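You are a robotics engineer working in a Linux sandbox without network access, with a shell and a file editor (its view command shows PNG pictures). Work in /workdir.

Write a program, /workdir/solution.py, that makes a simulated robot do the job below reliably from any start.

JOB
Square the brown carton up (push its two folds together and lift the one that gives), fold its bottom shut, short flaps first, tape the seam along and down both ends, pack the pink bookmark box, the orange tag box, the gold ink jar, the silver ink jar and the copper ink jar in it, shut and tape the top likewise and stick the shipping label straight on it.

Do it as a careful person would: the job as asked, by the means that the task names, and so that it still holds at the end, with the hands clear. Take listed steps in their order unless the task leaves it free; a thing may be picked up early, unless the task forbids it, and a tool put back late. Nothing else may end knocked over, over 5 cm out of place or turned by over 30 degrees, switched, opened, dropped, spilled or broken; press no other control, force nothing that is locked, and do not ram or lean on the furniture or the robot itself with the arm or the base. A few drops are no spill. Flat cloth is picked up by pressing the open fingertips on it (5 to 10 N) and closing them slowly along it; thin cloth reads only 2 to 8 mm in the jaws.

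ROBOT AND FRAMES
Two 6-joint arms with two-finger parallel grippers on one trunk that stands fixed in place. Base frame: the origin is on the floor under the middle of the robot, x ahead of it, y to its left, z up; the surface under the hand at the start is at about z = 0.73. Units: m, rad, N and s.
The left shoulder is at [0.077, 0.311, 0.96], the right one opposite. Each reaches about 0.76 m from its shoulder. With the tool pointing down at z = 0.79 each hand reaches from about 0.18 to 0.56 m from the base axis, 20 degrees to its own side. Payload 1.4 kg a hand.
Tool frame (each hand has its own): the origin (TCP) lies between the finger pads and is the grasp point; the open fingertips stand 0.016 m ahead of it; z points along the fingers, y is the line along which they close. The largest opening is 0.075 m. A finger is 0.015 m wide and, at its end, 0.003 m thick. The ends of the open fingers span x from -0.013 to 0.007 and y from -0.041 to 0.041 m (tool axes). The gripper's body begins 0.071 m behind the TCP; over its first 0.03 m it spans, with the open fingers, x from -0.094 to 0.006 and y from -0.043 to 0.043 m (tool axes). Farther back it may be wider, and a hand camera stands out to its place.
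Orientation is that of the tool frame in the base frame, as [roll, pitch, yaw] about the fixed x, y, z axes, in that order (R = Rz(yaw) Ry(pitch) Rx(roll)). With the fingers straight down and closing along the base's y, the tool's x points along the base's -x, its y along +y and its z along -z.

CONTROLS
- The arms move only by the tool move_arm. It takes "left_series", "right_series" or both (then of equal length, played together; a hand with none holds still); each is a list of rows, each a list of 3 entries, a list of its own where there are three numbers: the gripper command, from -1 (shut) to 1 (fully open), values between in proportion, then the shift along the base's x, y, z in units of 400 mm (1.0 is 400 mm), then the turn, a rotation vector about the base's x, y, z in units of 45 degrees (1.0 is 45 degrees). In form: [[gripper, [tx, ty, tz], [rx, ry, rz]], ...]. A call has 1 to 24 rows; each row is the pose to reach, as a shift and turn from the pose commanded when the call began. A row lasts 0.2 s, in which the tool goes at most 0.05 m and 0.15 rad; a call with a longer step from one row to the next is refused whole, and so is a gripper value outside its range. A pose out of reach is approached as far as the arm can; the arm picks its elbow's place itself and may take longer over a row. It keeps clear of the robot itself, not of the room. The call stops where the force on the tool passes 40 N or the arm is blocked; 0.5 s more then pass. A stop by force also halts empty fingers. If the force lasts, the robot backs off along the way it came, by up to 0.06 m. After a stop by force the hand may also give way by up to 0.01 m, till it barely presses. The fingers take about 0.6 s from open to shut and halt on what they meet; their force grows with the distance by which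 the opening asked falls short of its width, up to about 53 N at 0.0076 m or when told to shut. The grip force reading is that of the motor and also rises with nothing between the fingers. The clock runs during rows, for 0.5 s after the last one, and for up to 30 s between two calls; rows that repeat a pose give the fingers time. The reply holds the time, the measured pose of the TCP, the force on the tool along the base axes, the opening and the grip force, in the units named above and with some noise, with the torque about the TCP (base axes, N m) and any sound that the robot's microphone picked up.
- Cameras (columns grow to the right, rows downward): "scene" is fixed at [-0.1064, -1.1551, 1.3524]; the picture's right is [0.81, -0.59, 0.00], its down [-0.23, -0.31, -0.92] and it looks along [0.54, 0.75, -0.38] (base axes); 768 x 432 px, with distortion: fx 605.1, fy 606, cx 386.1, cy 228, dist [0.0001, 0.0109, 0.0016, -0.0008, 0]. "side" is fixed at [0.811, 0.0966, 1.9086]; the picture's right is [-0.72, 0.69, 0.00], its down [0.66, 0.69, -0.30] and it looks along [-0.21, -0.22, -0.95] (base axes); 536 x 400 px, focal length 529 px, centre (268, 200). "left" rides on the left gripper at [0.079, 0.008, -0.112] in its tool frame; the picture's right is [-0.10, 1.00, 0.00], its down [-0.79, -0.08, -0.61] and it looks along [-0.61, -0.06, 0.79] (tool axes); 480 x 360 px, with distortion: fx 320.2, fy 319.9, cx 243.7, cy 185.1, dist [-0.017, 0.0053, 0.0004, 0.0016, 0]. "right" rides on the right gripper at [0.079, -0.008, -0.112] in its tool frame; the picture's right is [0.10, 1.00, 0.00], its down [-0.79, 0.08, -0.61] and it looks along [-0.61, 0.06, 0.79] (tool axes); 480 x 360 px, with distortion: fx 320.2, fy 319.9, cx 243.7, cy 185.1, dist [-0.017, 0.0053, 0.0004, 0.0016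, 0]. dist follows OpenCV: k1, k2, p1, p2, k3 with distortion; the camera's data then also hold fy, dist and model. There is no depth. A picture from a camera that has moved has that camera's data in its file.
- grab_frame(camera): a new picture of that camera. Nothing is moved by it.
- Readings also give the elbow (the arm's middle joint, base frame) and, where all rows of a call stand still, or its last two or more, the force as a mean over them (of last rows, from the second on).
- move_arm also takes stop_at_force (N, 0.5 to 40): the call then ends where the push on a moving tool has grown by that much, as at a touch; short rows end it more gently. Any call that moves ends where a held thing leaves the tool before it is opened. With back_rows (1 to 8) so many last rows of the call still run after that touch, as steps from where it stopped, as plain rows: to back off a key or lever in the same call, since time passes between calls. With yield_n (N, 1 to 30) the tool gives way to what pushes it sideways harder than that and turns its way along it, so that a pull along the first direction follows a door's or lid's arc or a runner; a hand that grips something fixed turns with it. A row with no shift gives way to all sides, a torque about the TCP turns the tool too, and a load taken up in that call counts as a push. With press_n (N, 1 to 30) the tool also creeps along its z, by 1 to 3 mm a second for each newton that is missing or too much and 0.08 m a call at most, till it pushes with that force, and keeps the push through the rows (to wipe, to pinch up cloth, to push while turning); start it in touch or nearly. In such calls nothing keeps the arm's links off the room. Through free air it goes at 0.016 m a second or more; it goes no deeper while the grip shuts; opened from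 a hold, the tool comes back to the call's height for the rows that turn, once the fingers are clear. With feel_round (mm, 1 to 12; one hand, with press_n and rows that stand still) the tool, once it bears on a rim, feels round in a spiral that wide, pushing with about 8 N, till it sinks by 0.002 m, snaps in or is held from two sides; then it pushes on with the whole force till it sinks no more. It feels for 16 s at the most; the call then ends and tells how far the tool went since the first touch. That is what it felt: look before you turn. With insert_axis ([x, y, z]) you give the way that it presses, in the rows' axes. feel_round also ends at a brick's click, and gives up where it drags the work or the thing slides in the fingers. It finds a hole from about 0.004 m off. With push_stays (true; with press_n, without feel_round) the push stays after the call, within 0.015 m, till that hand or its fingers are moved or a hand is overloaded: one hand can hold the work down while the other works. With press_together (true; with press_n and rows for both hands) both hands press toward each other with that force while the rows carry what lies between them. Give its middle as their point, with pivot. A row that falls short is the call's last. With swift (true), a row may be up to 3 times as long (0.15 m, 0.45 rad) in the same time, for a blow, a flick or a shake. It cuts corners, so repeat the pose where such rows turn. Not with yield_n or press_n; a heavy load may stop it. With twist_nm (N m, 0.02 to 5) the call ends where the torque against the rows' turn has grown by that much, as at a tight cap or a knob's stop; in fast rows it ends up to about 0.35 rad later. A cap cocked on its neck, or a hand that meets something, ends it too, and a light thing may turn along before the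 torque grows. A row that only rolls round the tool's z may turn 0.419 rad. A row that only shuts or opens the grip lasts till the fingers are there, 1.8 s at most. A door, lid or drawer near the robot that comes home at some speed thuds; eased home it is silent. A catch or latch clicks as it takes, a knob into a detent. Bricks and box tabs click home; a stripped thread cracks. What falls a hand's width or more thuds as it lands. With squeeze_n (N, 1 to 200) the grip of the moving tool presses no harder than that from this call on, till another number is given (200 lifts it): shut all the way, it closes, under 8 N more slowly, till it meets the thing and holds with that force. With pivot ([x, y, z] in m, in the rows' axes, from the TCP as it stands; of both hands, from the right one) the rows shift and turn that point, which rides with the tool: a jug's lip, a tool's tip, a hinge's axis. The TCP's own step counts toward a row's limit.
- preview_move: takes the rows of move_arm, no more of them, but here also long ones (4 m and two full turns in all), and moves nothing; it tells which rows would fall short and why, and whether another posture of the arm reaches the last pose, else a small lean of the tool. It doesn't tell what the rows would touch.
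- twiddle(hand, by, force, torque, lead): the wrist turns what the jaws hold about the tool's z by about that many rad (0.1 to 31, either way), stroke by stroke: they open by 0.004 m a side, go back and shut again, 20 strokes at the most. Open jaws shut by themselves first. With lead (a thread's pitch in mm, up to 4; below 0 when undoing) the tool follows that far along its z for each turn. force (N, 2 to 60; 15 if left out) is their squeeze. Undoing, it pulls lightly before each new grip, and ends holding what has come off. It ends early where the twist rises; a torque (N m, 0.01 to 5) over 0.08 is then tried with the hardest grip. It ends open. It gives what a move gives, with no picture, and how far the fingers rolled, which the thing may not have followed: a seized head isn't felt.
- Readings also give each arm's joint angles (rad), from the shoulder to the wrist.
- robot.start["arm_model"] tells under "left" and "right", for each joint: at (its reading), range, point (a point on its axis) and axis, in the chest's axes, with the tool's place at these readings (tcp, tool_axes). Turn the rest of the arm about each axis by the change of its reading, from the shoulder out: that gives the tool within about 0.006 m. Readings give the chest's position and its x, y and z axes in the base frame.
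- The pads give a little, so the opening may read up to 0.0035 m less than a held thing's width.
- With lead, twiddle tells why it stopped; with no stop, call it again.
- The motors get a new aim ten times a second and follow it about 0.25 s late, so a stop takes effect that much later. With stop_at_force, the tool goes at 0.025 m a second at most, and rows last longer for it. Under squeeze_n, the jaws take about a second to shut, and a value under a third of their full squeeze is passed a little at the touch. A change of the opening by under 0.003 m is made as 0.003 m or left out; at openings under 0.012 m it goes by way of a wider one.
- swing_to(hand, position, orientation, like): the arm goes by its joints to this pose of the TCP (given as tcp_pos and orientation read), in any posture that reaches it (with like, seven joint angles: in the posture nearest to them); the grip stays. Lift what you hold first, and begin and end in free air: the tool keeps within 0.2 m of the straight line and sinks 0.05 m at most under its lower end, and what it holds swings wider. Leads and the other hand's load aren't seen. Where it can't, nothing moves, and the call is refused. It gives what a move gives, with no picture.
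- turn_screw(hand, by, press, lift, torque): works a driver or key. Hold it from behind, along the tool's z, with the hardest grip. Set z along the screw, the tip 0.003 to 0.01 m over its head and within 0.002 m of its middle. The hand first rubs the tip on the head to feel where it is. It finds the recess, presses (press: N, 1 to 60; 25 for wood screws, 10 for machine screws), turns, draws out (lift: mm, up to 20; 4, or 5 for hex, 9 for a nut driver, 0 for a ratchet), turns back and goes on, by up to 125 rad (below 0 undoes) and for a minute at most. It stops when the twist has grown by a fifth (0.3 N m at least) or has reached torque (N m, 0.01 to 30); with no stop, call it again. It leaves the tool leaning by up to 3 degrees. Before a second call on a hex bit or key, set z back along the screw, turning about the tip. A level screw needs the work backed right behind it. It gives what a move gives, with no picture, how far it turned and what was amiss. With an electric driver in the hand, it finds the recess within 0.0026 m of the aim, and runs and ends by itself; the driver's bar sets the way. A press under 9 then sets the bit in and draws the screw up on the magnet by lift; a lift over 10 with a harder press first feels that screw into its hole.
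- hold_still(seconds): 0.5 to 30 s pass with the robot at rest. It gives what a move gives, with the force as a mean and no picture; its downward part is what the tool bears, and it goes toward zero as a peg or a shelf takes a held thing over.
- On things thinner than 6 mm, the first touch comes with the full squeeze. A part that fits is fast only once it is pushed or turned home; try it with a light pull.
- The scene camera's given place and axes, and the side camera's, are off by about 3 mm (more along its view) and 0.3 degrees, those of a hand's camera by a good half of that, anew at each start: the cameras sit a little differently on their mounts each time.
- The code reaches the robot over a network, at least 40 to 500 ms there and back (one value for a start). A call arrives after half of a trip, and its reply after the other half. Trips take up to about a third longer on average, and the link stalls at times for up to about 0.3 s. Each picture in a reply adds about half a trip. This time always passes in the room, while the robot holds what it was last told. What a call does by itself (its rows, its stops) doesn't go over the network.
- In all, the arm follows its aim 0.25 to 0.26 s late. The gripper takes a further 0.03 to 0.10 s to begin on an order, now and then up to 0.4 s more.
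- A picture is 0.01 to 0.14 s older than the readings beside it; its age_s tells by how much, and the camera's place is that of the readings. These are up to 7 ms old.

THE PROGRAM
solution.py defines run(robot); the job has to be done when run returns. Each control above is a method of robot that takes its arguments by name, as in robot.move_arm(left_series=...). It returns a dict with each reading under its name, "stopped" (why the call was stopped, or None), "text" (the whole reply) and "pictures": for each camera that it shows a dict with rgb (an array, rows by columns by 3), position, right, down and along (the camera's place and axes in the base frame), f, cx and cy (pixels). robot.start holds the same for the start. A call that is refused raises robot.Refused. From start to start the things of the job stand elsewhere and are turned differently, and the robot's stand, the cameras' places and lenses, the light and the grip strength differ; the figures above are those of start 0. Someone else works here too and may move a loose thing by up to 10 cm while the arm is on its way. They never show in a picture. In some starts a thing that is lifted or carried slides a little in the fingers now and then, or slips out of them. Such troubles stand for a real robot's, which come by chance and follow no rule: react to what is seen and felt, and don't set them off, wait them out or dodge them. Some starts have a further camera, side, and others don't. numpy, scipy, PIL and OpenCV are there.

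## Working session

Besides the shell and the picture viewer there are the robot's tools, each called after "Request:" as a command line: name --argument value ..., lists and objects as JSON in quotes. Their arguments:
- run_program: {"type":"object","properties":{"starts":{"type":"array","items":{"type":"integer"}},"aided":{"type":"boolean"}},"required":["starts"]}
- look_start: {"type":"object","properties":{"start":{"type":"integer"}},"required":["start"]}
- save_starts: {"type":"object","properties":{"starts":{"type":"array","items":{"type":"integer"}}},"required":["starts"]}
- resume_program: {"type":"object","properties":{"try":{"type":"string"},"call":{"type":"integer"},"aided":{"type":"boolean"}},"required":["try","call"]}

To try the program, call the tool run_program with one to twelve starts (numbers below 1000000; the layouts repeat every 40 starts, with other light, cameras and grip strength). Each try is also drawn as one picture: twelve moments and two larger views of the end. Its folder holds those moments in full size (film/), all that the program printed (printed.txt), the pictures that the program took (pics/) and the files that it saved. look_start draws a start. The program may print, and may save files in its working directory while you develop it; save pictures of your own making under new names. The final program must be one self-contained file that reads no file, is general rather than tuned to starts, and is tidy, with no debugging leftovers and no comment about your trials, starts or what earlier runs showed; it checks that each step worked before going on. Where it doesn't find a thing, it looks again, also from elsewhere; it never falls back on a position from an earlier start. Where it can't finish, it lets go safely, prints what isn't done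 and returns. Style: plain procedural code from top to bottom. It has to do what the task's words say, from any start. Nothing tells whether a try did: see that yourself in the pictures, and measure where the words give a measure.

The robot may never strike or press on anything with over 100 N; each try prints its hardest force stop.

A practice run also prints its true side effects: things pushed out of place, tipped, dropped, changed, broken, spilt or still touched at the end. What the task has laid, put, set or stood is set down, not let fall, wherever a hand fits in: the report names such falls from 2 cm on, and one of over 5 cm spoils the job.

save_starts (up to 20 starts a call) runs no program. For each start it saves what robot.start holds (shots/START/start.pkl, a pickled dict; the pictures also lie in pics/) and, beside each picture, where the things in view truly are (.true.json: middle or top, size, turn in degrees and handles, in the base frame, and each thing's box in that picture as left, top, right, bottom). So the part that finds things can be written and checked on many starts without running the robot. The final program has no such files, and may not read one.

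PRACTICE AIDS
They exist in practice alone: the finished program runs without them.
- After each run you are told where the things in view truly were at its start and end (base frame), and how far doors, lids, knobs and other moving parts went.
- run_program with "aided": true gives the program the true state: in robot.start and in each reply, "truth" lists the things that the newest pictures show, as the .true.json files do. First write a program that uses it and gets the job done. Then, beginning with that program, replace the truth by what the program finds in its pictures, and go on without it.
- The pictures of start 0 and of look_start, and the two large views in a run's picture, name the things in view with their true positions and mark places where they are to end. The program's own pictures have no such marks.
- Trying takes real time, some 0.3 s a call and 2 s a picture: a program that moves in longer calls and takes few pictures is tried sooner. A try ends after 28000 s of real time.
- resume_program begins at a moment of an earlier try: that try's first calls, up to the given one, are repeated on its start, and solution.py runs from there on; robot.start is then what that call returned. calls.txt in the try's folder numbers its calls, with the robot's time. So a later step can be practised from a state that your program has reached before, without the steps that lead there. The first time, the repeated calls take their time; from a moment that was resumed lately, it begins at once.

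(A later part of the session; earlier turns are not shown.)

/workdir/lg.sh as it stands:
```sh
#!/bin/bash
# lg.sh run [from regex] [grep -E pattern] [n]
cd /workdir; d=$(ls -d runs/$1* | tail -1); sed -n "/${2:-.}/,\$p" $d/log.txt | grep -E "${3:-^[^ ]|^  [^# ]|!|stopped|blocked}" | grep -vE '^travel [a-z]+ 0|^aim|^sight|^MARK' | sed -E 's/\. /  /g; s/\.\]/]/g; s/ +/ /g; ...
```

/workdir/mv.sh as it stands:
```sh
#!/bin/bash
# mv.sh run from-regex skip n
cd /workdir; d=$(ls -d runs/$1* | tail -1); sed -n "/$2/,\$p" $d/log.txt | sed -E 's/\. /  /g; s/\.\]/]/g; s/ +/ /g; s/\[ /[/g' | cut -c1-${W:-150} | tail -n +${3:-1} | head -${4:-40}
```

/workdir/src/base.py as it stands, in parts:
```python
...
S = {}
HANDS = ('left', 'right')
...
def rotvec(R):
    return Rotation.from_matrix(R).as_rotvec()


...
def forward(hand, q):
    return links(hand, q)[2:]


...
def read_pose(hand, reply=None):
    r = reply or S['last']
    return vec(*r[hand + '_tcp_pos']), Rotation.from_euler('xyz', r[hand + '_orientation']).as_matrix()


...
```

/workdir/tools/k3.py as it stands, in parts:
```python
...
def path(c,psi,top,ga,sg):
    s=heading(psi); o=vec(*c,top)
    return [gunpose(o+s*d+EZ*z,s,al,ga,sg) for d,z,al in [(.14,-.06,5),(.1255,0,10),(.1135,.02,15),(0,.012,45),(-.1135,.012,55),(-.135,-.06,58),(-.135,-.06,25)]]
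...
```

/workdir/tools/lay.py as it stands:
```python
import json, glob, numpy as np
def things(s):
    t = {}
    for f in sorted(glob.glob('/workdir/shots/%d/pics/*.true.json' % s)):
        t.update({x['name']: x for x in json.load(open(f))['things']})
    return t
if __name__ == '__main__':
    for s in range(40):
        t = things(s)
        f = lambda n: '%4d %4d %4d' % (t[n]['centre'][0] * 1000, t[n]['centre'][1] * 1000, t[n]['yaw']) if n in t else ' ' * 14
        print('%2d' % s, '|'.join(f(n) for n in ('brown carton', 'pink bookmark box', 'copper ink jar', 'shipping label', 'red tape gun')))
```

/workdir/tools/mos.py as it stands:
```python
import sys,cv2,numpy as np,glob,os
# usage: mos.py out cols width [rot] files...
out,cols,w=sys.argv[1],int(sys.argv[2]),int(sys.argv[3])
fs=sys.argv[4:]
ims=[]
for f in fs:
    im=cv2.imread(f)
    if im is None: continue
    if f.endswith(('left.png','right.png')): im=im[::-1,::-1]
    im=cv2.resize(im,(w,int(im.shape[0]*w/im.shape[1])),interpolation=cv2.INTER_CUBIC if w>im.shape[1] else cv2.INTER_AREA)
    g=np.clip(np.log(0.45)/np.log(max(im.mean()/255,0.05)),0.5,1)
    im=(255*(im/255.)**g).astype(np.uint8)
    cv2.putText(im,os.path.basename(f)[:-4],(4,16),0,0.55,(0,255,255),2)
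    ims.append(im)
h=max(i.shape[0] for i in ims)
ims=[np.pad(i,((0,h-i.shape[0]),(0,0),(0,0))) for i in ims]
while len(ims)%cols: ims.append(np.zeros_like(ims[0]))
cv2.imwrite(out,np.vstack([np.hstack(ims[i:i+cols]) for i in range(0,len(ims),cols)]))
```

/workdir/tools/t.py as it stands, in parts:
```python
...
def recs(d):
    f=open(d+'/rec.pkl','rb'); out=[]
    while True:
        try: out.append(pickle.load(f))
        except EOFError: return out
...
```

```bash
cd /workdir; ./mv.sh 080_start48 'STEP squar' 1 48; echo; ./mv.sh 080_start52 'STEP squar' 1 28;  grep fault runs/080_start{48,52,43,57}/log.txt
```

```text
STEP squaring the carton up 53 167.9
 flat [0.4641 -0.1636 116.1052] 0.97 ERR -1 0 -0
square 20 5 0 -10 cost 0.0 0.0 0.1
travel left 0.003 [0.059 0.032]
 #56 l [372 23 770] e [-2 2 -1] F [1 -1 1] w0.0/41 
travel right 0.003 [0.053 0.031]
 #57 r [548 -356 788] e [-6 -9 17] F [-0 1 1] w0.0/39 
 #58 r [561 -347 779] e [7 -0 8] F [-1 0 1] w0.0/39 
 flat [0.4638 -0.1647 116.0134] 0.95 ERR -2 -1 -0
 #60 l [374 22 736] e [-2 6 -4] F [-2 2 2] w0.0/42 
 #60 r [551 -339 743] e [-0 2 3] F [-0 -1 1] w0.0/39 
 #61 l [376 13 740] e [-1 -3 0] F [-2 3 1] w0.0/41 
 #61 r [553 -344 740] e [2 -2 -0] F [-5 -0 1] w0.0/39 
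 #62 l [376 17 739] e [0 1 -0] F [-3 2 1] w0.0/41 
 #62 r [548 -341 739] e [-3 0 -1] F [-4 0 1] w0.0/39 
 #63 l [380 15 731] e [4 -1 4] F [-1 0 2] w0.0/41 
 #63 r [552 -342 732] e [1 -0 1] F [-1 1 1] w0.0/39 
 #64 l [379 18 726] e [3 2 -1] F [0 0 4] w0.0/41 
 #65 l [377 16 726] e [-5 12 -3] F [-3 5 5] w0.0/41 
 #65 r [546 -336 727] e [1 -7 -4] F [5 -1 1] w0.0/38 
 #66 l [386 0 730] e [4 -3 1] F [-6 7 2] w0.0/41 
 #66 r [543 -329 727] e [-2 -0 -4] F [6 -6 1] w0.0/38 
 #67 r [541 -329 747] e [-4 -0 -7] F [4 -6 -2] w0.0/39 
 #68 l [385 1 730] e [3 -2 1] F [0 2 1] w0.0/40 stopped in row 11 (left hand): the arm was blocked (hand on something 
 #68 r [540 -330 753] e [-5 -1 -1] F [-0 -2 0] w0.0/39 stopped in row 11 (left hand): the arm was blocked (hand on something 
 #69 l [385 3 730] e [3 -1 0] F [0 3 2] w0.0/41 stopped in row 14 (left hand): the arm was blocked (hand on something 
 #69 r [536 -330 758] e [-8 -3 -9] F [-1 -2 0] w0.0/39 stopped in row 14 (left hand): the arm was blocked (hand on something 
TROUBLE 69 the carton does not give
 #70 r [541 -336 760] e [2 -1 -0] F [-0 -2 -1] w0.0/39 
 #71 r [541 -333 782] e [2 2 -8] F [2 0 -3] w0.0/39 
 #72 l [385 3 729] e [-0 1 -0] F [-0 1 1] w0.0/41 
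 #73 l [393 -2 776] e [8 -5 3] F [0 -0 -1] w0.0/41 
travel left 0.01 [0.028 0.068]
 #74 l [384 355 993] e [-1 -2 3] F [-0 -0 -2] w0.0/42 
travel right 0.021 [0.04 0.067]
 #75 r [350 -424 987] e [-9 16 -3] F [2 0 2] w0.0/38 
STEP squaring the carton up 75 214.7
 flat [0.4615 -0.1648 115.3586] 0.97 ERR -2 -0 -0
square 20 5 0 -10 cost 0.0 0.0 0.1
travel left 0.003 [0.068 0.032]
 #78 l [372 13 775] e [-2 -8 3] F [0 -0 1] w0.0/41 
travel right 0.003 [0.067 0.031]
 #79 r [551 -336 770] e [2 14 -1] F [-4 -0 1] w0.0/39 
 flat [0.4612 -0.1657 115.2793] 0.95 ERR -2 -1 -0
 #81 l [375 10 742] e [-1 -6 3] F [-3 1 1] w0.0/41 
 #81 r [545 -332 741] e [-1 12 1] F [-1 0 2] w0.0/39 
 #82 l [378 14 741] e [2 -2 2] F [-1 1 1] w0.0/41 
 #82 r [547 -343 740] e [1 1 0] F [-4 1 1] w0.0/39 

STEP squaring the carton up 51 133.7
 flat [0.5135 -0.1397 103.0602] 0.97 ERR -1 -5 -0
square 20 5 -10 -10 cost 0.0 0.2 0.1
travel left 0.003 [0.044 0.026]
 #54 l [497 73 812] e [30 12 41] F [-1 1 0] w0.0/43 
 #55 l [464 63 768] e [-3 2 -3] F [1 -1 1] w0.0/43 
travel right 0.003 [0.056 0.014]
 #56 r [565 -369 908] e [6 -31 137] F [-3 1 -1] w0.0/43 
 #57 r [559 -337 772] e [-0 1 1] F [-4 0 0] w0.0/43 
 flat [0.5138 -0.1402 103.0567] 0.89 ERR -1 -5 -0
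 #59 l [465 58 738] e [-4 3 -2] F [-1 1 0] w0.0/43 
 #59 r [559 -330 743] e [0 2 3] F [-0 0 2] w0.0/42 
 #60 l [470 53 740] e [2 -2 1] F [-4 2 1] w0.0/43 
 #60 r [559 -333 742] e [1 0 2] F [-1 0 1] w0.0/43 
 #61 l [471 55 740] e [2 -0 1] F [-1 0 1] w0.0/43 
 #61 r [557 -332 739] e [-1 1 -1] F [0 -0 2] w0.0/43 
 #62 l [469 55 730] e [1 0 3] F [-0 1 2] w0.0/43 
 #62 r [559 -332 731] e [0 1 0] F [0 0 1] w0.0/43 
 #63 l [466 57 726] e [-2 1 -1] F [-0 -0 5] w0.0/43 
 #64 l [465 54 727] e [-6 12 -2] F [-4 4 4] w0.0/43 
 #64 r [554 -322 727] e [-1 -3 -4] F [4 -0 -1] w0.0/42 
 #65 l [468 36 729] e [-4 -5 0] F [-6 8 2] w0.0/43 
 #65 r [554 -318 727] e [-1 1 -4] F [3 -7 1] w0.0/43 
 #66 r [550 -318 742] e [-6 1 -12] F [1 -5 -2] w0.0/43 
 #67 l [467 37 729] e [-4 -5 -1] F [0 2 1] w0.0/43 stopped in row 11 (right hand): the arm was blocked (hand on something
 #67 r [550 -316 755] e [-5 3 1] F [2 -3 -2] w0.0/43 stopped in row 11 (right hand): the arm was blocked (hand on something
 #68 l [467 37 729] e [-4 -5 -1] F [1 3 1] w0.0/43 stopped in row 14 (left hand): the arm was blocked (hand on something 
 #68 r [549 -315 763] e [-6 2 -5] F [1 -3 0] w0.0/42 stopped in row 14 (left hand): the arm was blocked (hand on something 
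runs/080_start48/log.txt:   fault [-0.4  0.1  2.   2.7  2.1  2.4 21.9 -2.2 -2.1 -0.5 -0.4]
runs/080_start48/log.txt:   fault [-0.2  0.   0.3 -1.6  0.3  0.1 -5.3  0.6 -3.   0.3 -0.3]
runs/080_start52/log.txt:   fault [ 0.4  0.7  0.  -0.2 -0.8 -3.3  1.2 -2.1 -0.1 -0.1 -0.2]
runs/080_start52/log.txt:   fault [ 0.5  0.7  0.8  2.4 -0.9 -0.8 12.6 -5.  -4.6 -0.2 -0.8]
runs/080_start43/log.txt:   fault [-0.5  0.8  0.1  0.9  1.  -0.3  3.5 -0.8 -4.4  0.1 -1.2]
runs/080_start43/log.txt:   fault [ 0.2 -0.3  0.2  0.3  0.4 -3.7 -0.6 -0.4 -2.9  0.3  0.2]
runs/080_start57/log.txt:   fault [-0.5  0.3 -0.2  2.3  2.6 -0.3  5.7 -4.  -5.2 -0.1 -0.6]
runs/080_start57/log.txt:   fault [-0.8  0.3  0.5  0.3  1.5  1.   3.4 -2.4 -0.5  0.2 -0.4]
```

```bash
cd /workdir && W=170 ./lg.sh 080_start43 'STEP squar' '' 90
```

```text
STEP squaring the carton up 50 124.7
 flat [0.3978 -0.2493 84.4023] 0.97 ERR -2 0 -0
square 20 5 0 -10 cost 0.0 0.0 0.1
 flat [0.3982 -0.2493 84.3309] 0.93 ERR -2 0 -0
 see #72 0 ['sc'] found 0.81 [406 -182 807] yaw 84 open 77 [1 -3 0 -0 1 0 1 0] ERR [3 4 -1] rot [-1 0 -0] open 1 flaps [0 0 0 -0 0 0 0 -0]
 see #88 0 ['sc', 'le'] found 0.88 [425 -245 810] yaw 119 open 82 [-2 -1 -0 -2 -2 -2 1 1] ERR [2 2 2] rot [0 0 -0] open -0 flaps [0 0 0 -0 0 0 0 -0]
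STEP standing it on its top 89 182.5
 see #91 0 ['sc', 'le'] found 0.88 [424 -246 811] yaw 119 open 82 [1 -1 -0 -2 -2 -3 2 2] ERR [0 2 3] rot [0 0 -0] open -0 flaps [0 0 0 -0 0 0 0 -0]
round cost 2.3 [3]
 see #103 0 ['sc', 'le'] found 0.81 [426 -187 857] yaw 7 open 74 [2 -0 -1 -1 0 -1 2 0] ERR [-1 1 1] rot [0 0 -0] open -0 flaps [1 0 -1 -1 1 0 0 -0]
round cost 0.0 [0]
 see #113 0 ['sc', 'le'] found 0.82 [435 -194 857] yaw -40 open 74 [1 -1 -3 1 1 1 3 0] ERR [-2 1 1] rot [0 -0 0] open 0 flaps [1 0 -1 -1 1 0 1 -0]
STEP shutting and taping the bottom 114 230.9
shift gun cost 0.0 [-0.93 0 -0.37]
 fit gun [0.4269 -0.573 12.117 ] found 0.46 doubt 2.2 [('right', 443)] ERR -1 -5 -1
 fit gun [0.427 -0.5731 12.0857] found 0.47 doubt 2.2 [('right', 436)] ERR -1 -5 -1
 fit gun [0.4268 -0.5727 12.1669] found 0.47 doubt 2.2 [('right', 470)] ERR -1 -4 -1
 fit gun [0.4551 -0.5683 11.5122] found 0.36 doubt 3.5 [('right', 289)] ERR 27 0 -1
 fit gun [0.4526 -0.5582 45.1781] found 0.74 doubt 1.9 [('right', 438)] ERR 0 -4 -1
 see #131 0 ['sc', 'le'] found 0.85 [434 -195 857] yaw -41 open 74 [1 -3 -3 1 1 1 2 0] ERR [-3 -0 1] rot [0 0 -0] open 0 flaps [1 0 -1 -1 1 0 1 -0]
tuck 3 cost 19.7 [0 0 0 0 0 0 10 20 15 12 5 15 12 0]
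 see #149 0 ['sc', 'le'] found 0.76 [444 -190 857] yaw -38 open 89 [2 -2 -1 61 2 1 4 0] ERR [-4 -2 1] rot [0 -0 -1] open 2 flaps [1 0 0 61 1 0 1 -0]
crease 3 cost 0.2 [0 0 0 0 0 0 0]
 #154 r [372 -176 869] e [3 -4 -3] F [1 0 1] w19.1/3 stopped in row 4 (right hand): the held thing left the tool; the comma
 see #162 0 ['sc', 'le'] found 0.80 [438 -186 857] yaw -40 open 89 [2 -2 0 88 1 1 5 0] ERR [-5 -2 1] rot [-0 -0 -1] open 2 flaps [1 0 0 122 1 0 1 -0]
tuck 1 cost 3.4 [2 0 0 0 0 1 3 3 3 3 3 3 3 0]
 see #179 0 ['sc', 'le'] found 0.80 [428 -186 857] yaw -43 open 90 [1 98 1 88 2 1 5 1] ERR [-4 -4 1] rot [-0 -0 -2] open 2 flaps [0 96 0 92 1 0 1 2]
tuck 0 cost 0.2 [0 0 0 0 0 0 0 0 0 0 0 0 0]
travel left -0.01 [0.004 0.02 ]
 see #203 0 ['sc'] found 0.77 [431 -192 857] yaw -43 open 90 [86 90 1 90 2 1 6 2] ERR [-4 -4 1] rot [-0 -0 -2] open 2 flaps [85 90 0 92 1 0 1 1]
bear right cost 0.1
 see #209 0 ['sc'] found 0.78 [431 -192 857] yaw -44 open 90 [90 90 1 90 2 1 7 2] ERR [-3 -3 1] rot [0 -0 -2] open 2 flaps [90 90 0 92 1 0 1 1]
tuck 2 cost 0.0 [0 0 0 0 0 0 0 0 0 0 0 0 0]
 see #228 0 ['sc'] found 0.80 [436 -187 857] yaw -44 open 90 [90 90 42 90 2 1 4 2] ERR [-2 -1 1] rot [0 -0 -0] open 1 flaps [90 90 41 92 1 0 1 1]
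pressed [-13 -7 6]
 see #239 0 ['sc', 'ri'] found 0.66 [437 -191 857] yaw -46 open 90 [90 90 90 90 2 0 3 2] ERR [-1 -3 1] rot [-0 -0 0] open 0 flaps [58 88 69 92 1 0 1 1]
 fit gun [0.4485 -0.556 45.4836] found 0.87 doubt 1.7 [('right', 1186)] ERR -4 -2 -1
 ! heard: rip
 ! heard: rip
TROUBLE 265 the tape gun has left the carton
 ! heard: snap
STEP shutting and taping the bottom 275 490.0
 see #276 0 ['sc'] found 0.18 [309 -128 857] yaw -10 open 90 [88 104 92 92 2 0 3 2] ERR [-89 -51 -4] rot [1 -4 112] open -0 flaps [51 87 69 92 1 0 1 1]
 see #277 1 ['sc', 'si'] found 0.24 [401 -124 857] yaw -27 open 90 [88 92 92 96 3 0 2 -2] ERR [4 -47 -4] rot [0 -4 96] open -0 flaps [51 87 69 92 1 0 1 1]
 see #279 2 ['sc', 'si', 'ri'] found 0.37 [406 -126 857] yaw -32 open 90 [88 116 88 43 1 0 6 -4] ERR [8 -49 -4] rot [-0 -3 90] open -0 flaps [51 87 41 92 1 0 1 1]
 see #281 3 ['sc', 'si', 'ri', 'ri'] found 0.36 [350 -91 857] yaw -31 open 90 [88 112 92 116 1 6 3 3] ERR [-48 -14 -4] rot [0 -3 91] open -0 flaps [51 87 41 92 1 0 -0 1]
TROUBLE 283 the carton is not as it should be
```

```bash
cd /workdir && cat > /tmp/ld.py <<'E'
import sys; sys.path.insert(0,'/workdir/tools')
from env import *
np.set_printoptions(precision=2,suppress=True,linewidth=200,legacy='1.25')
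for run in sys.argv[1:]:
    print(run); k=0
    for r in recs('/workdir/runs/'+run):
        if r[0]=='move' and len(r[4])==2 and max(np.linalg.norm(r[3]['push'][h]) for h in HANDS)>17 and k<4:
            S.update(r[3]); S['last']=r[2]; k+=1
            o=''
            for h in HANDS:
                a=forward(h,S['aim'][h]); p=read_pose(h)
                o+='  %s lead %3.0f mm %3.0f deg F %s want %s'%(h[0],1000*np.linalg.norm(a[0]-p[0]),np.degrees(np.linalg.norm(rotvec(a[1]@p[1].T))),np.round(r[2][h+'_wrist_force']),S['push'][h].round(0))
            print(r[1],o,(r[2]['stopped'] or '')[:200 if k==1 else 30])
E
python3 /tmp/ld.py 080_start48 080_start52 080_start43 080_start57 072_start77 072_start44; ./mv.sh 080_start43 'STEP squar' 12 30
```

```text
080_start48
68   l lead 174 mm  35 deg F [0. 2. 1.] want [ 11. -23.  -8.]  r lead 164 mm  33 deg F [-0. -2.  0.] want [-11.  23.   0.] stopped in row 11 (left hand): the arm was blocked (hand on something outside); the commanded pose is now the measured one
69   l lead 172 mm  36 deg F [0. 3. 2.] want [ 11. -23.  -7.]  r lead 174 mm  37 deg F [-1. -2.  0.] want [-11.  23.  -3.] stopped in row 14 (left hand):
89   l lead 169 mm  34 deg F [-1.  2.  0.] want [ 11. -23.  -8.]  r lead 155 mm  32 deg F [-1. -2. -0.] want [-11.  23.   0.] stopped in row 12 (right hand)
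90   l lead 183 mm  38 deg F [0. 2. 2.] want [ 11. -23.  -7.]  r lead 170 mm  37 deg F [ 1. -2.  1.] want [-11.  23.  -3.] stopped in row 14 (left hand):
080_start52
67   l lead 135 mm  27 deg F [0. 2. 1.] want [  6. -25.  -8.]  r lead 160 mm  31 deg F [ 2. -3. -2.] want [-6. 25.  0.] stopped in row 11 (right hand): the arm was blocked (hand on something outside); the commanded pose is now the measured one
68   l lead 137 mm  30 deg F [1. 3. 1.] want [  6. -25.  -7.]  r lead 162 mm  33 deg F [ 1. -3.  0.] want [-6. 25. -3.] stopped in row 14 (left hand):
88   l lead 134 mm  27 deg F [0. 2. 2.] want [  5. -25.  -8.]  r lead 146 mm  29 deg F [-0. -3. -0.] want [-5. 25.  0.] stopped in row 12 (right hand)
89   l lead 140 mm  31 deg F [1. 2. 3.] want [  5. -25.  -7.]  r lead 149 mm  30 deg F [ 2. -2. -1.] want [-5. 25. -3.] stopped in row 14 (left hand):
080_start43
63   l lead 132 mm  26 deg F [ 3. 25.  8.] want [ -3. -26.  -8.]  r lead 114 mm  27 deg F [ -2. -21.   1.] want [ 3. 26.  0.] 
64   l lead 135 mm  26 deg F [-0. 28.  7.] want [ -3. -26.  -7.]  r lead 114 mm  26 deg F [ -2. -22.   2.] want [ 3. 26. -3.] 
65   l lead 114 mm  22 deg F [ 2. 22.  9.] want [ -2. -22.  -6.]  r lead  94 mm  22 deg F [ -2. -17.   3.] want [ 2. 22. -3.] 
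66   l lead  94 mm  18 deg F [ 1. 18.  7.] want [ -2. -18.  -6.]  r lead  73 mm  17 deg F [ -1. -15.   3.] want [ 2. 18. -3.] 
080_start57
66   l lead 106 mm  21 deg F [ 0. 27. 10.] want [ -4. -26.  -8.]  r lead 132 mm  31 deg F [ -5. -23.   1.] want [ 4. 26.  0.] 
67   l lead 110 mm  21 deg F [ 3. 26.  8.] want [ -4. -26.  -7.]  r lead 132 mm  31 deg F [ -4. -21.   4.] want [ 4. 26. -3.] 
68   l lead  91 mm  18 deg F [ 2. 22.  7.] want [ -4. -22.  -6.]  r lead 111 mm  26 deg F [ -4. -19.   4.] want [ 4. 22. -3.] 
69   l lead  73 mm  14 deg F [-1. 19.  8.] want [ -3. -18.  -6.]  r lead  88 mm  20 deg F [ -2. -15.   4.] want [ 3. 18. -3.] 
072_start77
65   l lead 129 mm  25 deg F [ 0. 25.  8.] want [ -0. -26.  -8.]  r lead 129 mm  28 deg F [ -1. -22.   2.] want [ 0. 26.  0.] 
66   l lead 133 mm  26 deg F [-2. 25.  7.] want [ -0. -26.  -7.]  r lead 129 mm  28 deg F [ -1. -22.   2.] want [ 0. 26. -3.] 
67   l lead 112 mm  22 deg F [-2. 22.  6.] want [ -0. -22.  -6.]  r lead 107 mm  23 deg F [ -0. -19.   4.] want [ 0. 22. -3.] 
68   l lead  90 mm  17 deg F [-2. 17.  7.] want [ -0. -18.  -6.]  r lead  88 mm  18 deg F [ -1. -14.   2.] want [ 0. 18. -3.] 
072_start44
65   l lead 134 mm  27 deg F [-4. 29.  8.] want [ -0. -26.  -8.]  r lead 118 mm  27 deg F [  0. -22.   0.] want [ 0. 26.  0.] 
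66   l lead 137 mm  28 deg F [-4. 30.  9.] want [ -0. -26.  -7.]  r lead 120 mm  27 deg F [ -1. -23.   1.] want [ 0. 26. -3.] 
67   l lead 116 mm  23 deg F [-2. 23.  8.] want [ -0. -22.  -6.]  r lead  96 mm  22 deg F [ -1. -18.   2.] want [ 0. 22. -3.] 
68   l lead  95 mm  19 deg F [-2. 20.  7.] want [ -0. -18.  -6.]  r lead  76 mm  17 deg F [ -1. -14.   2.] want [ 0. 18. -3.] 
 #57 r [379 -446 739] e [0 0 -1] F [-3 1 0] w0.0/44 
 #58 l [424 -52 730] e [7 -1 3] F [-0 -0 1] w0.0/42 
 #58 r [383 -446 732] e [5 1 1] F [-0 0 2] w0.0/43 
 #59 l [424 -50 727] e [7 0 0] F [-0 1 7] w0.0/42 
 #60 l [422 -53 728] e [6 11 -1] F [-3 4 4] w0.0/43 
 #60 r [380 -433 729] e [1 -1 -2] F [3 -3 -1] w0.0/44 
 #61 l [421 -59 729] e [5 6 -0] F [-2 12 5] w0.0/42 
 #61 r [382 -422 729] e [3 11 -2] F [3 -7 -2] w0.0/44 
 #62 r [378 -420 751] e [-2 13 -3] F [-1 -6 -2] w0.0/44 
 #63 l [420 -65 730] e [4 -1 1] F [3 25 8] w0.0/42 
 #63 r [377 -411 757] e [-3 21 3] F [-2 -21 1] w0.0/43 
 #64 l [420 -65 730] e [4 -1 1] F [-0 28 7] w0.0/42 
 #64 r [375 -408 768] e [-5 23 0] F [-2 -22 2] w0.0/44 
 #65 l [420 -63 730] e [4 1 1] F [2 22 9] w0.0/42 
 #65 r [375 -405 780] e [-5 22 -0] F [-2 -17 3] w0.0/44 
 #66 l [421 -62 730] e [5 2 1] F [1 18 7] w0.0/42 
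 #66 r [375 -401 794] e [-6 21 1] F [-1 -15 3] w0.0/43 
 #67 l [421 -61 729] e [5 3 0] F [0 16 7] w0.0/42 
 #67 r [376 -396 804] e [-6 20 0] F [-2 -12 3] w0.0/44 
 #68 l [421 -60 729] e [5 5 0] F [-1 12 6] w0.0/42 
 #68 r [378 -384 825] e [-5 17 -0] F [-1 -8 1] w0.0/43 
 #69 l [421 -59 729] e [5 6 -0] F [-4 10 5] w0.0/42 
 #69 r [381 -368 842] e [-4 14 -2] F [-1 -5 1] w0.0/44 
 #70 l [421 -58 729] e [5 6 -1] F [-1 7 5] w0.0/42 
 #70 r [383 -352 855] e [-4 9 -4] F [-1 -4 -1] w0.0/44 
 #71 l [421 -58 728] e [5 7 -1] F [-2 8 5] w0.0/42 
 #71 r [387 -316 872] e [-3 9 -2] F [-1 -2 -1] w0.0/44 
 see #72 0 ['sc'] found 0.81 [406 -182 807] yaw 84 open 77 [1 -3 0 -0 1 0 1 0] ERR [3 4 -1] rot [-1 0 -0] open 1 flaps [0 0 0 -0 0 0 0 -0]
 #73 l [417 -70 730] e [5 2 -5] F [4 1 -2] w0.0/42 
 #73 r [401 -323 873] e [-2 11 -1] F [-3 -2 2] w0.0/43 
```

```bash
cd /workdir && ./mv.sh 080_start43 'MARK first' 14 70; python3 tools/mos.py v/a.png 3 640 $(ls runs/080_start43/pics/*png | tail -12 | head -9)
```

```text
 #221 l [355 -154 923] e [-0 1 -4] F [-1 1 2] w19.4/2 
 #222 l [353 -155 921] e [-3 -0 -3] F [1 1 3] w27.7/2 
 #223 l [353 -155 920] e [-4 -1 -2] F [1 -1 3] w34.9/1 
 #224 l [356 -153 919] e [-1 1 -3] F [-0 -2 2] w34.9/2 
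 #225 l [354 -153 914] e [-3 -0 0] F [-2 2 5] w34.9/1 
 #226 l [349 -155 944] e [-4 2 -8] F [-0 -0 -2] w34.6/0 
 #227 l [362 -147 1009] e [1 7 -7] F [1 0 -2] w34.6/0 
 see #228 0 ['sc'] found 0.80 [436 -187 857] yaw -44 open 90 [90 90 42 90 2 1 4 2] ERR [-2 -1 1] rot [0 -0 -0] open 1 flaps [90 90 41 92 1 0 1 1]
travel left 0.001 [0.042 0.027]
 #229 l [384 -132 983] e [-1 6 -7] F [-2 4 -3] w74.5/0 
 #230 l [385 -135 991] e [1 3 2] F [-2 6 -1] w74.5/0 
 #231 l [383 -137 988] e [-2 1 -1] F [-2 5 -1] w74.5/0 
 #232 l [378 -133 949] e [-4 2 -6] F [-1 1 2] w74.5/0 
 #233 l [374 -135 929] e [-8 0 -11] F [0 0 4] w69.8/0 
 #234 l [368 -141 917] e [-14 -6 -8] F [-1 -0 8] w56.2/0 
 #235 l [367 -142 913] e [-14 -7 -2] F [-2 1 13] w41.0/9 
 #236 l [369 -142 916] e [-13 -7 6] F [-3 5 19] w32.4/13 
pressed [-13 -7 6]
 #237 r [511 -221 941] e [1 2 -1] F [-3 1 -1] w0.0/24 
 see #239 0 ['sc', 'ri'] found 0.66 [437 -191 857] yaw -46 open 90 [90 90 90 90 2 0 3 2] ERR [-1 -3 1] rot [-0 -0 0] open 0 flaps [58 88 69 92 1 0 1 1
MARK shut 240
travel right 0.003 [0.024 0.016]
 #241 r [411 -633 799] e [-3 -0 1] F [-1 1 0] w50.0/0 
 #242 r [411 -632 800] e [-3 1 2] F [-0 -0 2] w50.0/0 
 #243 r [416 -632 797] e [2 0 -1] F [1 -2 1] w50.0/0 
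 fit gun [0.4485 -0.556 45.4836] found 0.87 doubt 1.7 [('right', 1186)] ERR -4 -2 -1
 #245 r [413 -632 759] e [2 -1 1] F [2 -1 1] w50.0/0 
 #246 r [412 -633 744] e [2 -2 1] F [1 -1 2] w50.0/0 
 #247 r [409 -628 743] e [-1 2 -0] F [-2 3 2] w50.0/0 
 #248 r [409 -628 743] e [-1 3 0] F [-2 4 1] w22.0/57 
 #249 r [409 -625 774] e [-1 5 -9] F [-0 -0 -6] w22.0/57 
travel right 0.003 [0.013 0.012]
 #250 r [535 -333 973] e [-22 -20 58] F [5 -3 -1] w22.0/57 
 #251 r [562 -315 915] e [6 -1 0] F [3 -2 -2] w22.0/57 
 #252 r [548 -305 850] e [1 -2 1] F [1 -1 -2] w22.0/58 
 #253 r [549 -302 852] e [2 0 3] F [-4 2 -5] w22.0/57 
 #254 r [534 -290 843] e [2 -2 -8] F [6 -3 -2] w22.0/57 
 #255 r [529 -280 854] e [4 1 -5] F [9 -8 -3] w22.0/57 
 off 4 level 0 sunk -2 miss [2 4 -5] F [12 1 -3]
 #256 r [527 -279 865] e [1 2 -9] F [4 -5 -7] w22.0/57 
 ! heard: rip
 off 19 level 0 sunk 0 miss [-0 2 -9] F [7 -0 -7]
 #257 r [527 -280 885] e [2 2 -4] F [0 -2 -8] w22.0/57 
 ! heard: rip
 off 34 level 0 sunk 0 miss [-0 2 -4] F [2 -1 -8]
 #258 r [531 -280 893] e [6 1 -3] F [7 -4 -2] w22.0/57 
 off 41 level 0 sunk -4 miss [4 5 -3] F [8 2 -2]
 #259 r [530 -281 893] e [5 -0 -8] F [3 -1 -6] w22.0/57 
 off 46 level 0 sunk -4 miss [4 4 -8] F [3 1 -6]
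 #260 r [530 -282 895] e [5 -1 -10] F [1 -2 -7] w22.0/57 
 off 50 level 0 sunk -4 miss [4 3 -10] F [2 -0 -7]
 #261 r [529 -282 904] e [4 -0 -6] F [-1 -1 -6] w22.0/57 
 off 54 level 0 sunk -3 miss [3 2 -6] F [0 -1 -6]
 #262 r [522 -278 911] e [-3 3 -3] F [-1 0 -5] w22.0/57 
 off 59 level 0 sunk 4 miss [-4 0 -3] F [-1 -1 -5]
 #263 r [520 -275 913] e [-5 6 -5] F [-3 2 -10] w22.0/56 
 off 64 level 0 sunk 8 miss [-8 0 -5] F [-3 -1 -10]
 #264 r [524 -292 899] e [7 -19 -15] F [3 -2 -2] w22.0/57 
 off 0 level 0 sunk 15 miss [19 -8 -15] F [3 0 -2]
 #265 r [512 -303 864] e [-2 -34 -41] F [6 -4 -2] w22.0/57 
 off 4 level 8 sunk 41 miss [23 -25 -41] F [7 2 -2]
TROUBLE 265 the tape gun has left the carton
 #266 r [554 -286 1102] e [11 -8 -18] F [-1 0 -8] w22.0/57 
travel right 0.003 [0.011 0.013]
 #267 r [476 -589 995] e [66 42 212] F [-5 5 -7] w22.0/58 
 ! heard: snap
 #268 r [410 -632 787] e [-1 -1 4] F [-4 5 -4] w22.0/57 
 #269 r [413 -637 751] e [3 -6 8] F [1 0 -3] w22.0/56 
 #270 r [417 -635 753] e [6 -4 10] F [0 -1 0] w41.8/0 
 #271 r [408 -630 788] e [-2 1 -5] F [-1 0 -2] w41.8/0 
```

View /workdir/v/a.png

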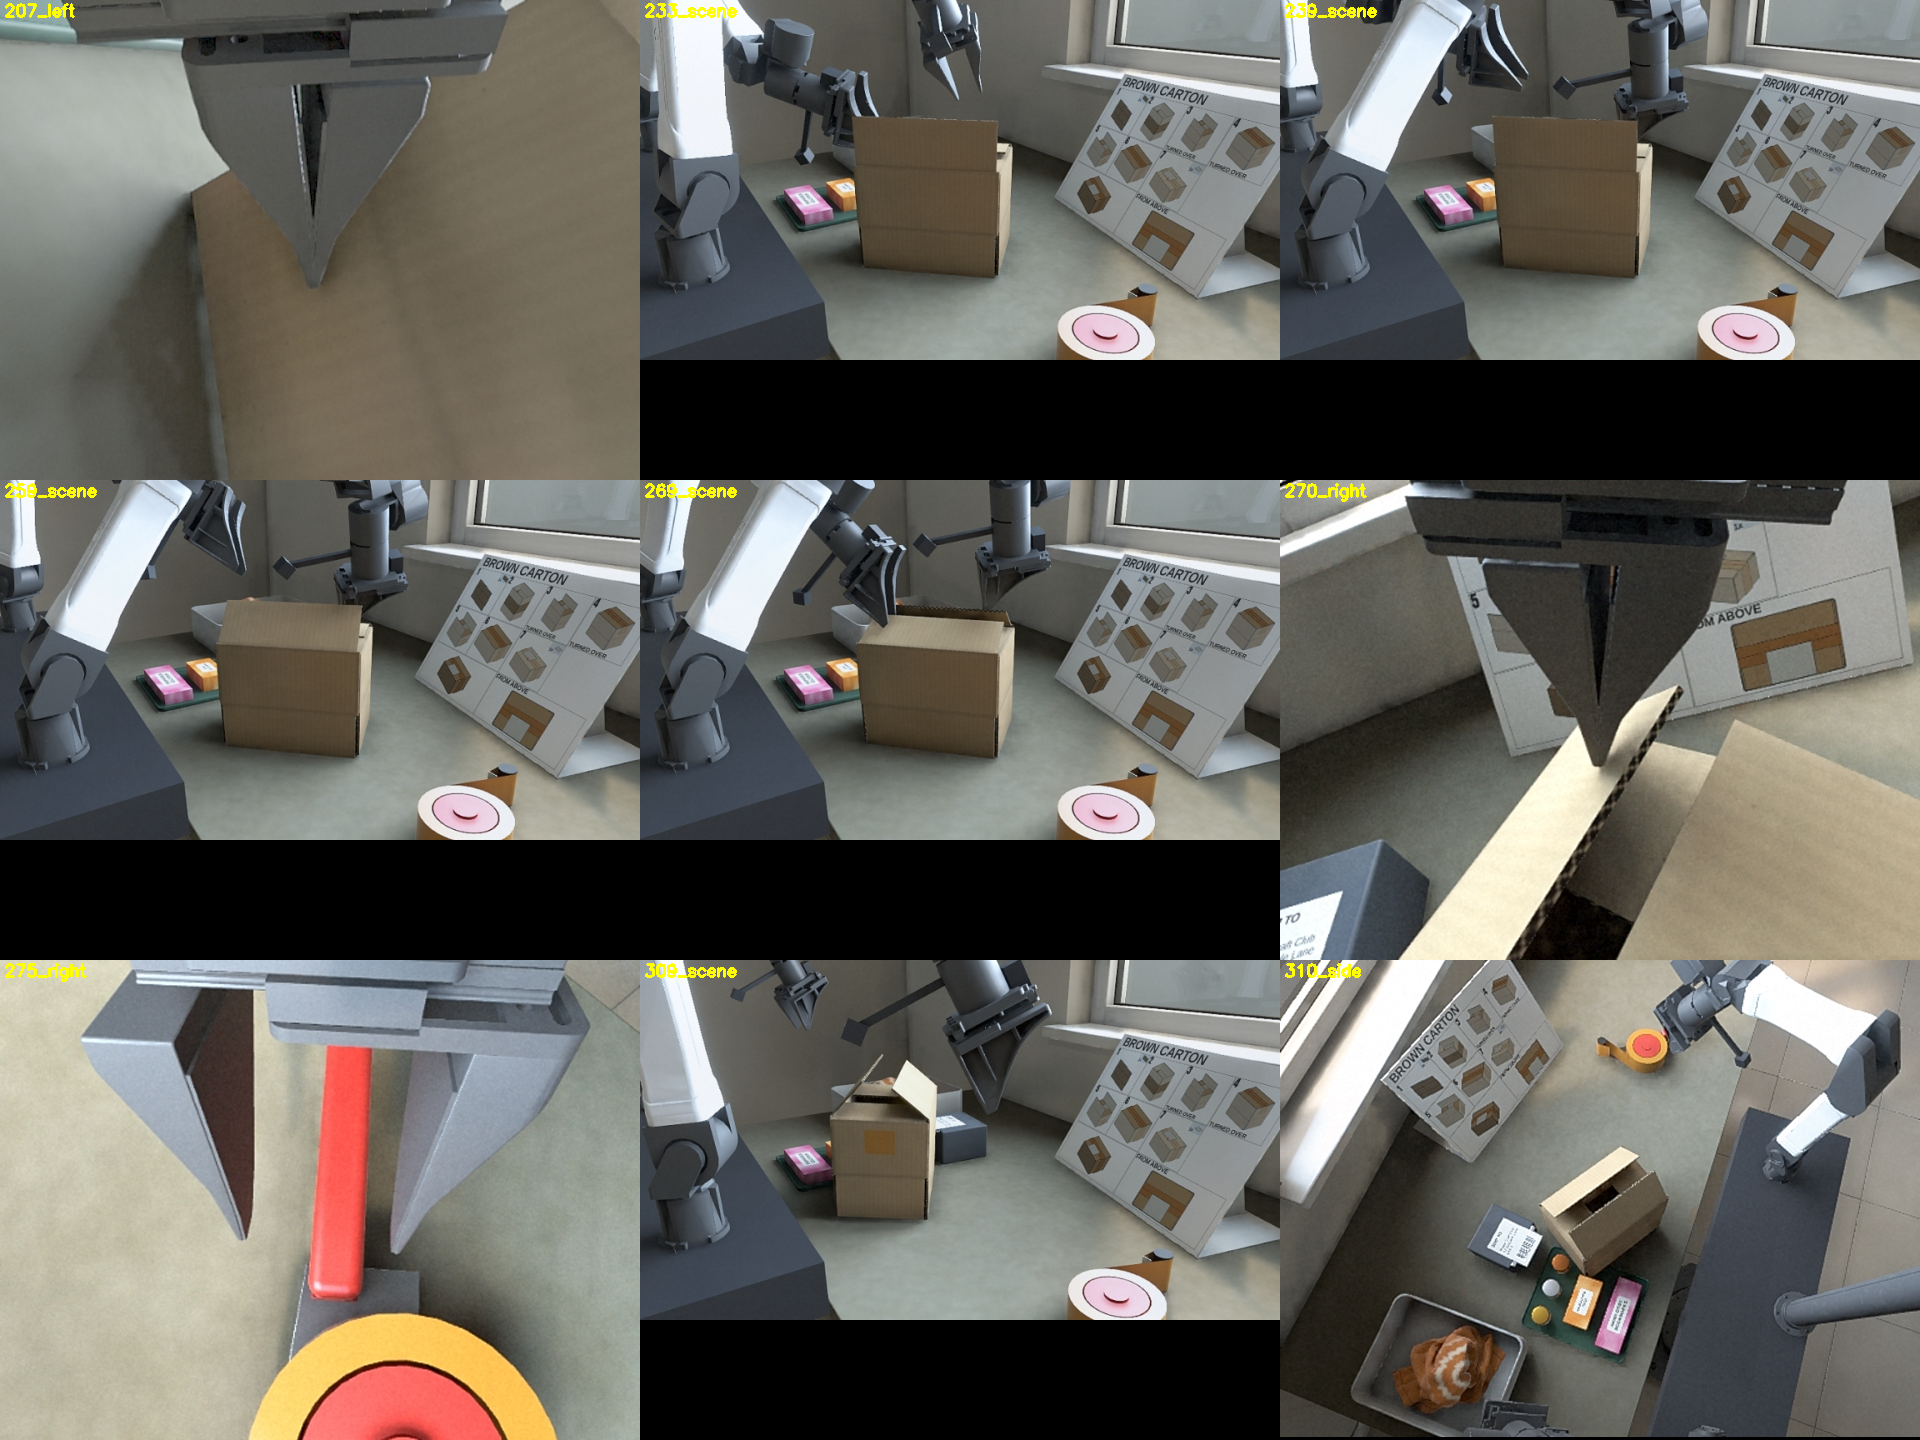

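```bash
cd /workdir && W=170 ./lg.sh 080_start57 'STEP squar' '^[^ ]|^  [^# ]|stopped|blocked' 45;  ./mv.sh 080_start57 'MARK shut' 9 75
```

```text
STEP squaring the carton up 50 140.3
 flat [0.3343 -0.3202 80.682 ] 0.98 ERR -4 -1 0
square 30 5 0 -10 cost 0.7 0.0 0.1
 flat [0.3352 -0.3196 80.4558] 0.93 ERR -3 0 -0
 see #75 0 ['sc'] found 0.93 [350 -253 807] yaw 81 open 79 [1 -3 1 -1 -0 0 0 -1] ERR [2 7 -0] rot [-1 0 -0] open 1 flaps [0 -0 0 -0 0 -0 0 -0]
 see #91 0 ['sc', 'le'] found 0.86 [427 -292 810] yaw 118 open 84 [-2 -0 -1 -2 -1 -2 1 1] ERR [-1 -0 2] rot [-0 -0 -0] open -0 flaps [0 -0 -0 -0 0 -0 -0 -0]
STEP standing it on its top 92 213.1
 see #94 0 ['sc', 'le'] found 0.87 [428 -292 811] yaw 118 open 84 [-2 -0 -0 -3 -2 -3 1 2] ERR [-0 -0 2] rot [-0 -0 -1] open -0 flaps [0 -0 -0 -0 0 -0 -0 -0]
round cost 2.3 [2]
 see #106 0 ['sc', 'le'] found 0.84 [425 -243 857] yaw -5 open 76 [-1 -1 -1 0 2 -1 4 2] ERR [-6 -2 1] rot [0 0 -0] open -0 flaps [0 -0 0 -1 1 -0 0 -0]
round cost 0.0 [0]
 see #116 0 ['sc', 'le'] found 0.83 [410 -269 857] yaw -46 open 73 [-1 -1 -2 2 2 2 5 1] ERR [-3 -3 1] rot [-0 -0 0] open 1 flaps [0 -0 -0 1 1 -0 1 -1]
round cost 0.0 [0]
 see #126 0 ['sc', 'le'] found 0.86 [434 -249 857] yaw -49 open 73 [-0 -2 -1 3 0 3 4 1] ERR [-4 -3 1] rot [-0 -0 0] open -0 flaps [0 -1 -0 1 1 -0 1 -1]
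STEP shutting and taping the bottom 127 287.0
shift gun cost 0.0 [-0.93 0 -0.37]
 fit gun [0.4585 -0.6126 24.4655] found 0.64 doubt 2.1 [('right', 428)] ERR 2 -2 -1
 fit gun [0.4489 -0.559 44.9709] found 0.69 doubt 1.9 [('right', 429)] ERR 1 -1 -0
 see #143 0 ['sc', 'le'] found 0.89 [434 -249 857] yaw -49 open 73 [-0 -2 -2 3 0 3 5 1] ERR [-4 -3 1] rot [-0 -0 0] open -0 flaps [0 -1 -0 1 1 -0 1 -1]
tuck 3 cost 19.9 [0 0 0 0 0 0 12 20 2 1 0 1 4 0]
 see #166 0 ['sc', 'le'] found 0.89 [441 -250 857] yaw -47 open 89 [-1 -1 -2 61 1 2 6 1] ERR [-5 -4 1] rot [-0 -0 -1] open 1 flaps [0 -0 -1 72 1 -0 0 -1]
crease 3 cost 0.2 [0 0 0 0 0 0 0]
 #171 r [368 -220 868] e [-1 -0 -4] F [-0 -1 1] w18.6/3 stopped in row 4 (right hand): the held thing left the tool; the comma
 see #179 0 ['sc', 'ri'] found 0.82 [444 -241 857] yaw -48 open 88 [-1 -1 -5 88 -2 1 4 1] ERR [-2 0 1] rot [-0 -0 -0] open 1 flaps [0 -0 -1 105 1 -0 0 -1]
tuck 1 cost 1.3 [1 0 0 0 0 0 1 1 1 1 0 0 0 0]
 see #195 0 ['sc', 'le'] found 0.82 [430 -241 857] yaw -48 open 90 [-1 98 -3 88 1 2 5 2] ERR [-4 -5 1] rot [-0 -0 -2] open 2 flaps [0 95 -1 92 1 -0 0 2]
tuck 0 cost 0.0 [0 0 0 0 0 0 0 0 0 0 0 0 0]
travel left -0.003 [0.004 0.021]
 see #218 0 ['sc'] found 0.75 [429 -244 857] yaw -49 open 90 [86 90 -2 90 1 1 6 2] ERR [-5 -3 1] rot [-0 -0 -2] open 2 flaps [82 90 0 92 1 -0 0 1]
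bear right cost 0.2
 see #225 0 ['sc'] found 0.75 [429 -245 857] yaw -48 open 90 [90 90 -0 90 1 2 7 3] ERR [-6 -4 1] rot [0 -0 -2] open 2 flaps [90 90 0 92 1 -0 0 1]
tuck 2 cost 0.0 [0 0 0 0 0 0 0 0 0 0 0 0 0]
 see #247 0 ['sc'] found 0.74 [432 -241 857] yaw -49 open 90 [90 90 44 90 1 2 5 3] ERR [-5 -3 1] rot [0 -0 -1] open 2 flaps [90 90 44 92 1 -0 0 1]
pressed [-4 5 -9]
 see #258 0 ['sc', 'ri'] found 0.76 [437 -236 857] yaw -49 open 90 [90 90 90 90 1 1 2 3] ERR [-1 1 1] rot [0 -0 -1] open 1 flaps [90 90 90 92 1 -0 -0 1]
 fit gun [0.4472 -0.5596 45.2514] found 0.86 doubt 1.7 [('right', 1162)] ERR -1 -2 0
bear left cost 0.4
TROUBLE 306 the tape gun has left the carton
STEP shutting and taping the bottom 317 619.5
 see #319 0 ['sc', 'ri'] found 0.61 [495 -220 857] yaw -23 open 89 [88 84 88 100 1 1 1 6] ERR [1 2 1] rot [0 -0 -1] open 1 flaps [90 90 90 92 1 -0 -0 1]
travel left -0.008 [0.068 0.004]
TROUBLE 319 a pose is out of the left arm's reach
 #266 r [409 -633 743] e [0 1 0] F [-2 5 1] w50.2/0 
 #267 r [408 -633 743] e [-0 1 0] F [-0 3 1] w21.7/57 
 #268 r [408 -633 773] e [-1 1 -10] F [0 -1 -5] w21.7/57 
travel right 0.003 [0.013 0.02 ]
 #269 r [523 -375 967] e [-27 -11 52] F [5 -3 -1] w21.7/56 
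 #270 r [550 -362 911] e [0 2 -4] F [4 -3 -1] w21.7/57 
 #271 r [539 -354 851] e [-0 -1 2] F [1 -0 -2] w21.7/57 
 #272 r [541 -354 852] e [1 -1 3] F [-1 0 -3] w21.7/57 
 #273 r [527 -335 847] e [0 3 -4] F [5 -3 -2] w21.7/57 
 #274 r [522 -330 852] e [2 -0 -7] F [9 -8 -3] w21.7/57 
 off 4 level 0 sunk -1 miss [1 1 -7] F [11 1 -3]
 #275 r [520 -329 865] e [-0 1 -10] F [3 -3 -7] w21.7/57 
 ! heard: rip
 off 19 level 0 sunk 1 miss [-1 1 -10] F [5 0 -7]
 #276 r [519 -329 885] e [-1 1 -4] F [0 -2 -7] w21.7/57 
 ! heard: rip
 off 34 level 0 sunk 1 miss [-1 -0 -4] F [1 -1 -7]
 #277 r [524 -331 888] e [4 -1 -8] F [6 -5 -3] w21.7/57 
 off 41 level 0 sunk -3 miss [3 2 -8] F [8 1 -3]
 #278 r [524 -331 889] e [4 -1 -12] F [1 -1 -7] w21.7/57 
 off 46 level 0 sunk -3 miss [3 2 -12] F [2 0 -7]
 #279 r [523 -331 898] e [3 -1 -7] F [0 -1 -8] w21.7/57 
 off 50 level 0 sunk -3 miss [3 1 -7] F [1 -1 -8]
 #280 r [523 -332 901] e [3 -1 -9] F [-1 -0 -7] w21.7/57 
 off 54 level 0 sunk -3 miss [3 1 -9] F [-1 -1 -7]
 #281 r [521 -331 907] e [1 -1 -7] F [-2 -0 -6] w21.7/57 
 off 59 level 0 sunk -1 miss [1 0 -7] F [-1 -1 -6]
 #282 r [516 -327 914] e [-3 3 -5] F [-2 0 -5] w21.7/57 
 off 64 level 0 sunk 5 miss [-5 -1 -5] F [-1 -1 -5]
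 #283 r [492 -308 921] e [-27 22 -2] F [-4 3 -7] w21.7/58 
 off 68 level 0 sunk 35 miss [-35 -6 -2] F [-5 -1 -7]
 #284 r [495 -305 917] e [-17 16 -4] F [3 -2 4] w21.7/57 
 ! heard: rip
 off 0 level 0 sunk 4 miss [-23 -2 -4] F [3 1 4]
 #285 r [494 -306 916] e [-15 13 -4] F [2 -3 7] w21.7/57 
 off 4 level 1 sunk 4 miss [-19 -3 -4] F [4 -1 7]
 #286 r [492 -301 918] e [-1 -3 -2] F [3 -2 6] w21.7/57 
 off 30 level 2 sunk 2 miss [2 -2 -2] F [3 1 6]
 #287 r [467 -273 918] e [1 -5 -1] F [3 -3 5] w21.7/58 
 ! heard: rip
 off 70 level 2 sunk 1 miss [4 -3 -1] F [4 0 5]
 #288 r [437 -241 918] e [-0 -5 -2] F [2 -1 7] w21.7/57 
 ! heard: rip
 off 113 level 2 sunk 2 miss [3 -3 -2] F [2 1 7]
 #289 l [376 -174 927] e [-0 3 -13] F [-0 0 -2] w30.0/0 
bear left cost 0.4
travel left 0.003 [0.019 0.031]
 #290 l [420 -133 945] e [-4 1 -4] F [-5 3 -2] w0.0/34 
 #291 l [428 -134 952] e [4 -0 3] F [-5 2 -1] w0.0/34 
 #292 l [424 -131 918] e [0 3 0] F [1 0 0] w0.0/33 
 #293 l [424 -130 905] e [-0 4 -9] F [-2 1 12] w0.0/34 
MARK steady 294
 #295 r [415 -215 918] e [-3 -1 -1] F [2 -1 6] w21.7/57 
 ! heard: rip
 off 30 level 0 sunk 1 miss [-1 -3 -1] F [2 1 6]
 #296 r [396 -192 919] e [-1 -0 -0] F [1 1 6] w21.7/57 
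 ! heard: rip
 off 60 level 0 sunk 0 miss [-1 -1 -0] F [-0 2 6]
 #297 r [382 -175 920] e [1 -2 1] F [2 -0 4] w21.7/56 
 ! heard: rip
 off 85 level 0 sunk -1 miss [2 -1 1] F [1 1 4]
 #298 r [376 -171 921] e [1 -5 2] F [0 -0 1] w21.7/58 
 ! heard: rip
 off 94 level 0 sunk -2 miss [4 -2 2] F [1 0 1]
 #299 r [374 -169 921] e [1 -6 2] F [1 -2 -1] w21.7/56 
 off 98 level 0 sunk -2 miss [5 -3 2] F [2 -1 -1]
 #300 r [371 -167 921] e [1 -7 2] F [-0 -2 -2] w21.7/58 
 off 103 level 0 sunk -2 miss [6 -4 2] F [2 -2 -2]
 #301 r [368 -164 921] e [1 -8 2] F [2 -3 -2] w21.7/57 
 off 108 level 0 sunk -2 miss [7 -4 2] F [4 -1 -2]
 #302 r [366 -161 921] e [2 -8 2] F [2 -2 -2] w21.7/57 
 off 112 level 0 sunk -2 miss [8 -4 2] F [3 -0 -2]
 #303 r [352 -149 904] e [-8 1 -15] F [-0 -2 -5] w21.7/57 
 off 116 level 0 sunk 15 miss [-6 -5 -15] F [1 -2 -5]
 #304 r [359 -167 902] e [3 -22 4] F [-2 2 -3] w21.7/58 
```

```bash
cd /workdir && ./mv.sh 080_start57 '#304 r' 1 22; python3 tools/mos.py v/a.png 3 640 $(ls runs/080_start57/pics/*png | tail -2) runs/080_start57/film/1[01]*png
```

```text
 #304 r [359 -167 902] e [3 -22 4] F [-2 2 -3] w21.7/58 
 off 9 level 0 sunk 18 miss [18 -13 4] F [-3 -0 -3]
 #305 r [365 -181 901] e [3 -30 8] F [-2 2 -2] w21.7/57 
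 ! heard: rip
 off 15 level 8 sunk 25 miss [25 -18 8] F [-3 -0 -2]
 #306 r [370 -190 897] e [3 -33 15] F [-5 2 -1] w21.7/57 
 off 25 level 16 sunk 27 miss [27 -19 15] F [-5 -3 -1]
TROUBLE 306 the tape gun has left the carton
 #307 r [294 -49 1041] e [3 -3 -0] F [0 -1 -7] w21.7/57 
travel right 0.002 [0.004 0.013]
 #308 r [451 -443 1170] e [42 191 387] F [-3 -0 -9] w21.7/57 
 ! heard: snap
 #309 r [405 -634 783] e [-4 -0 0] F [-2 4 -4] w21.7/57 
 #310 r [407 -635 784] e [-2 -1 1] F [-2 4 -4] w21.7/58 
 #311 r [409 -638 749] e [0 -4 6] F [1 0 -3] w21.7/57 
 #312 r [419 -632 757] e [11 2 14] F [1 -1 0] w41.8/0 
 #313 r [412 -632 795] e [4 2 2] F [1 0 -1] w41.8/0 
 #314 l [433 -135 905] e [9 -1 -8] F [-2 0 12] w0.0/33 
 #315 l [430 -131 935] e [5 3 -13] F [-1 0 -1] w0.0/34 
travel left 0.005 [0.03 0.068]
 #316 l [382 363 986] e [-2 5 -4] F [2 0 1] w0.0/34 
travel right 0.009 [0.011 0.068]
```

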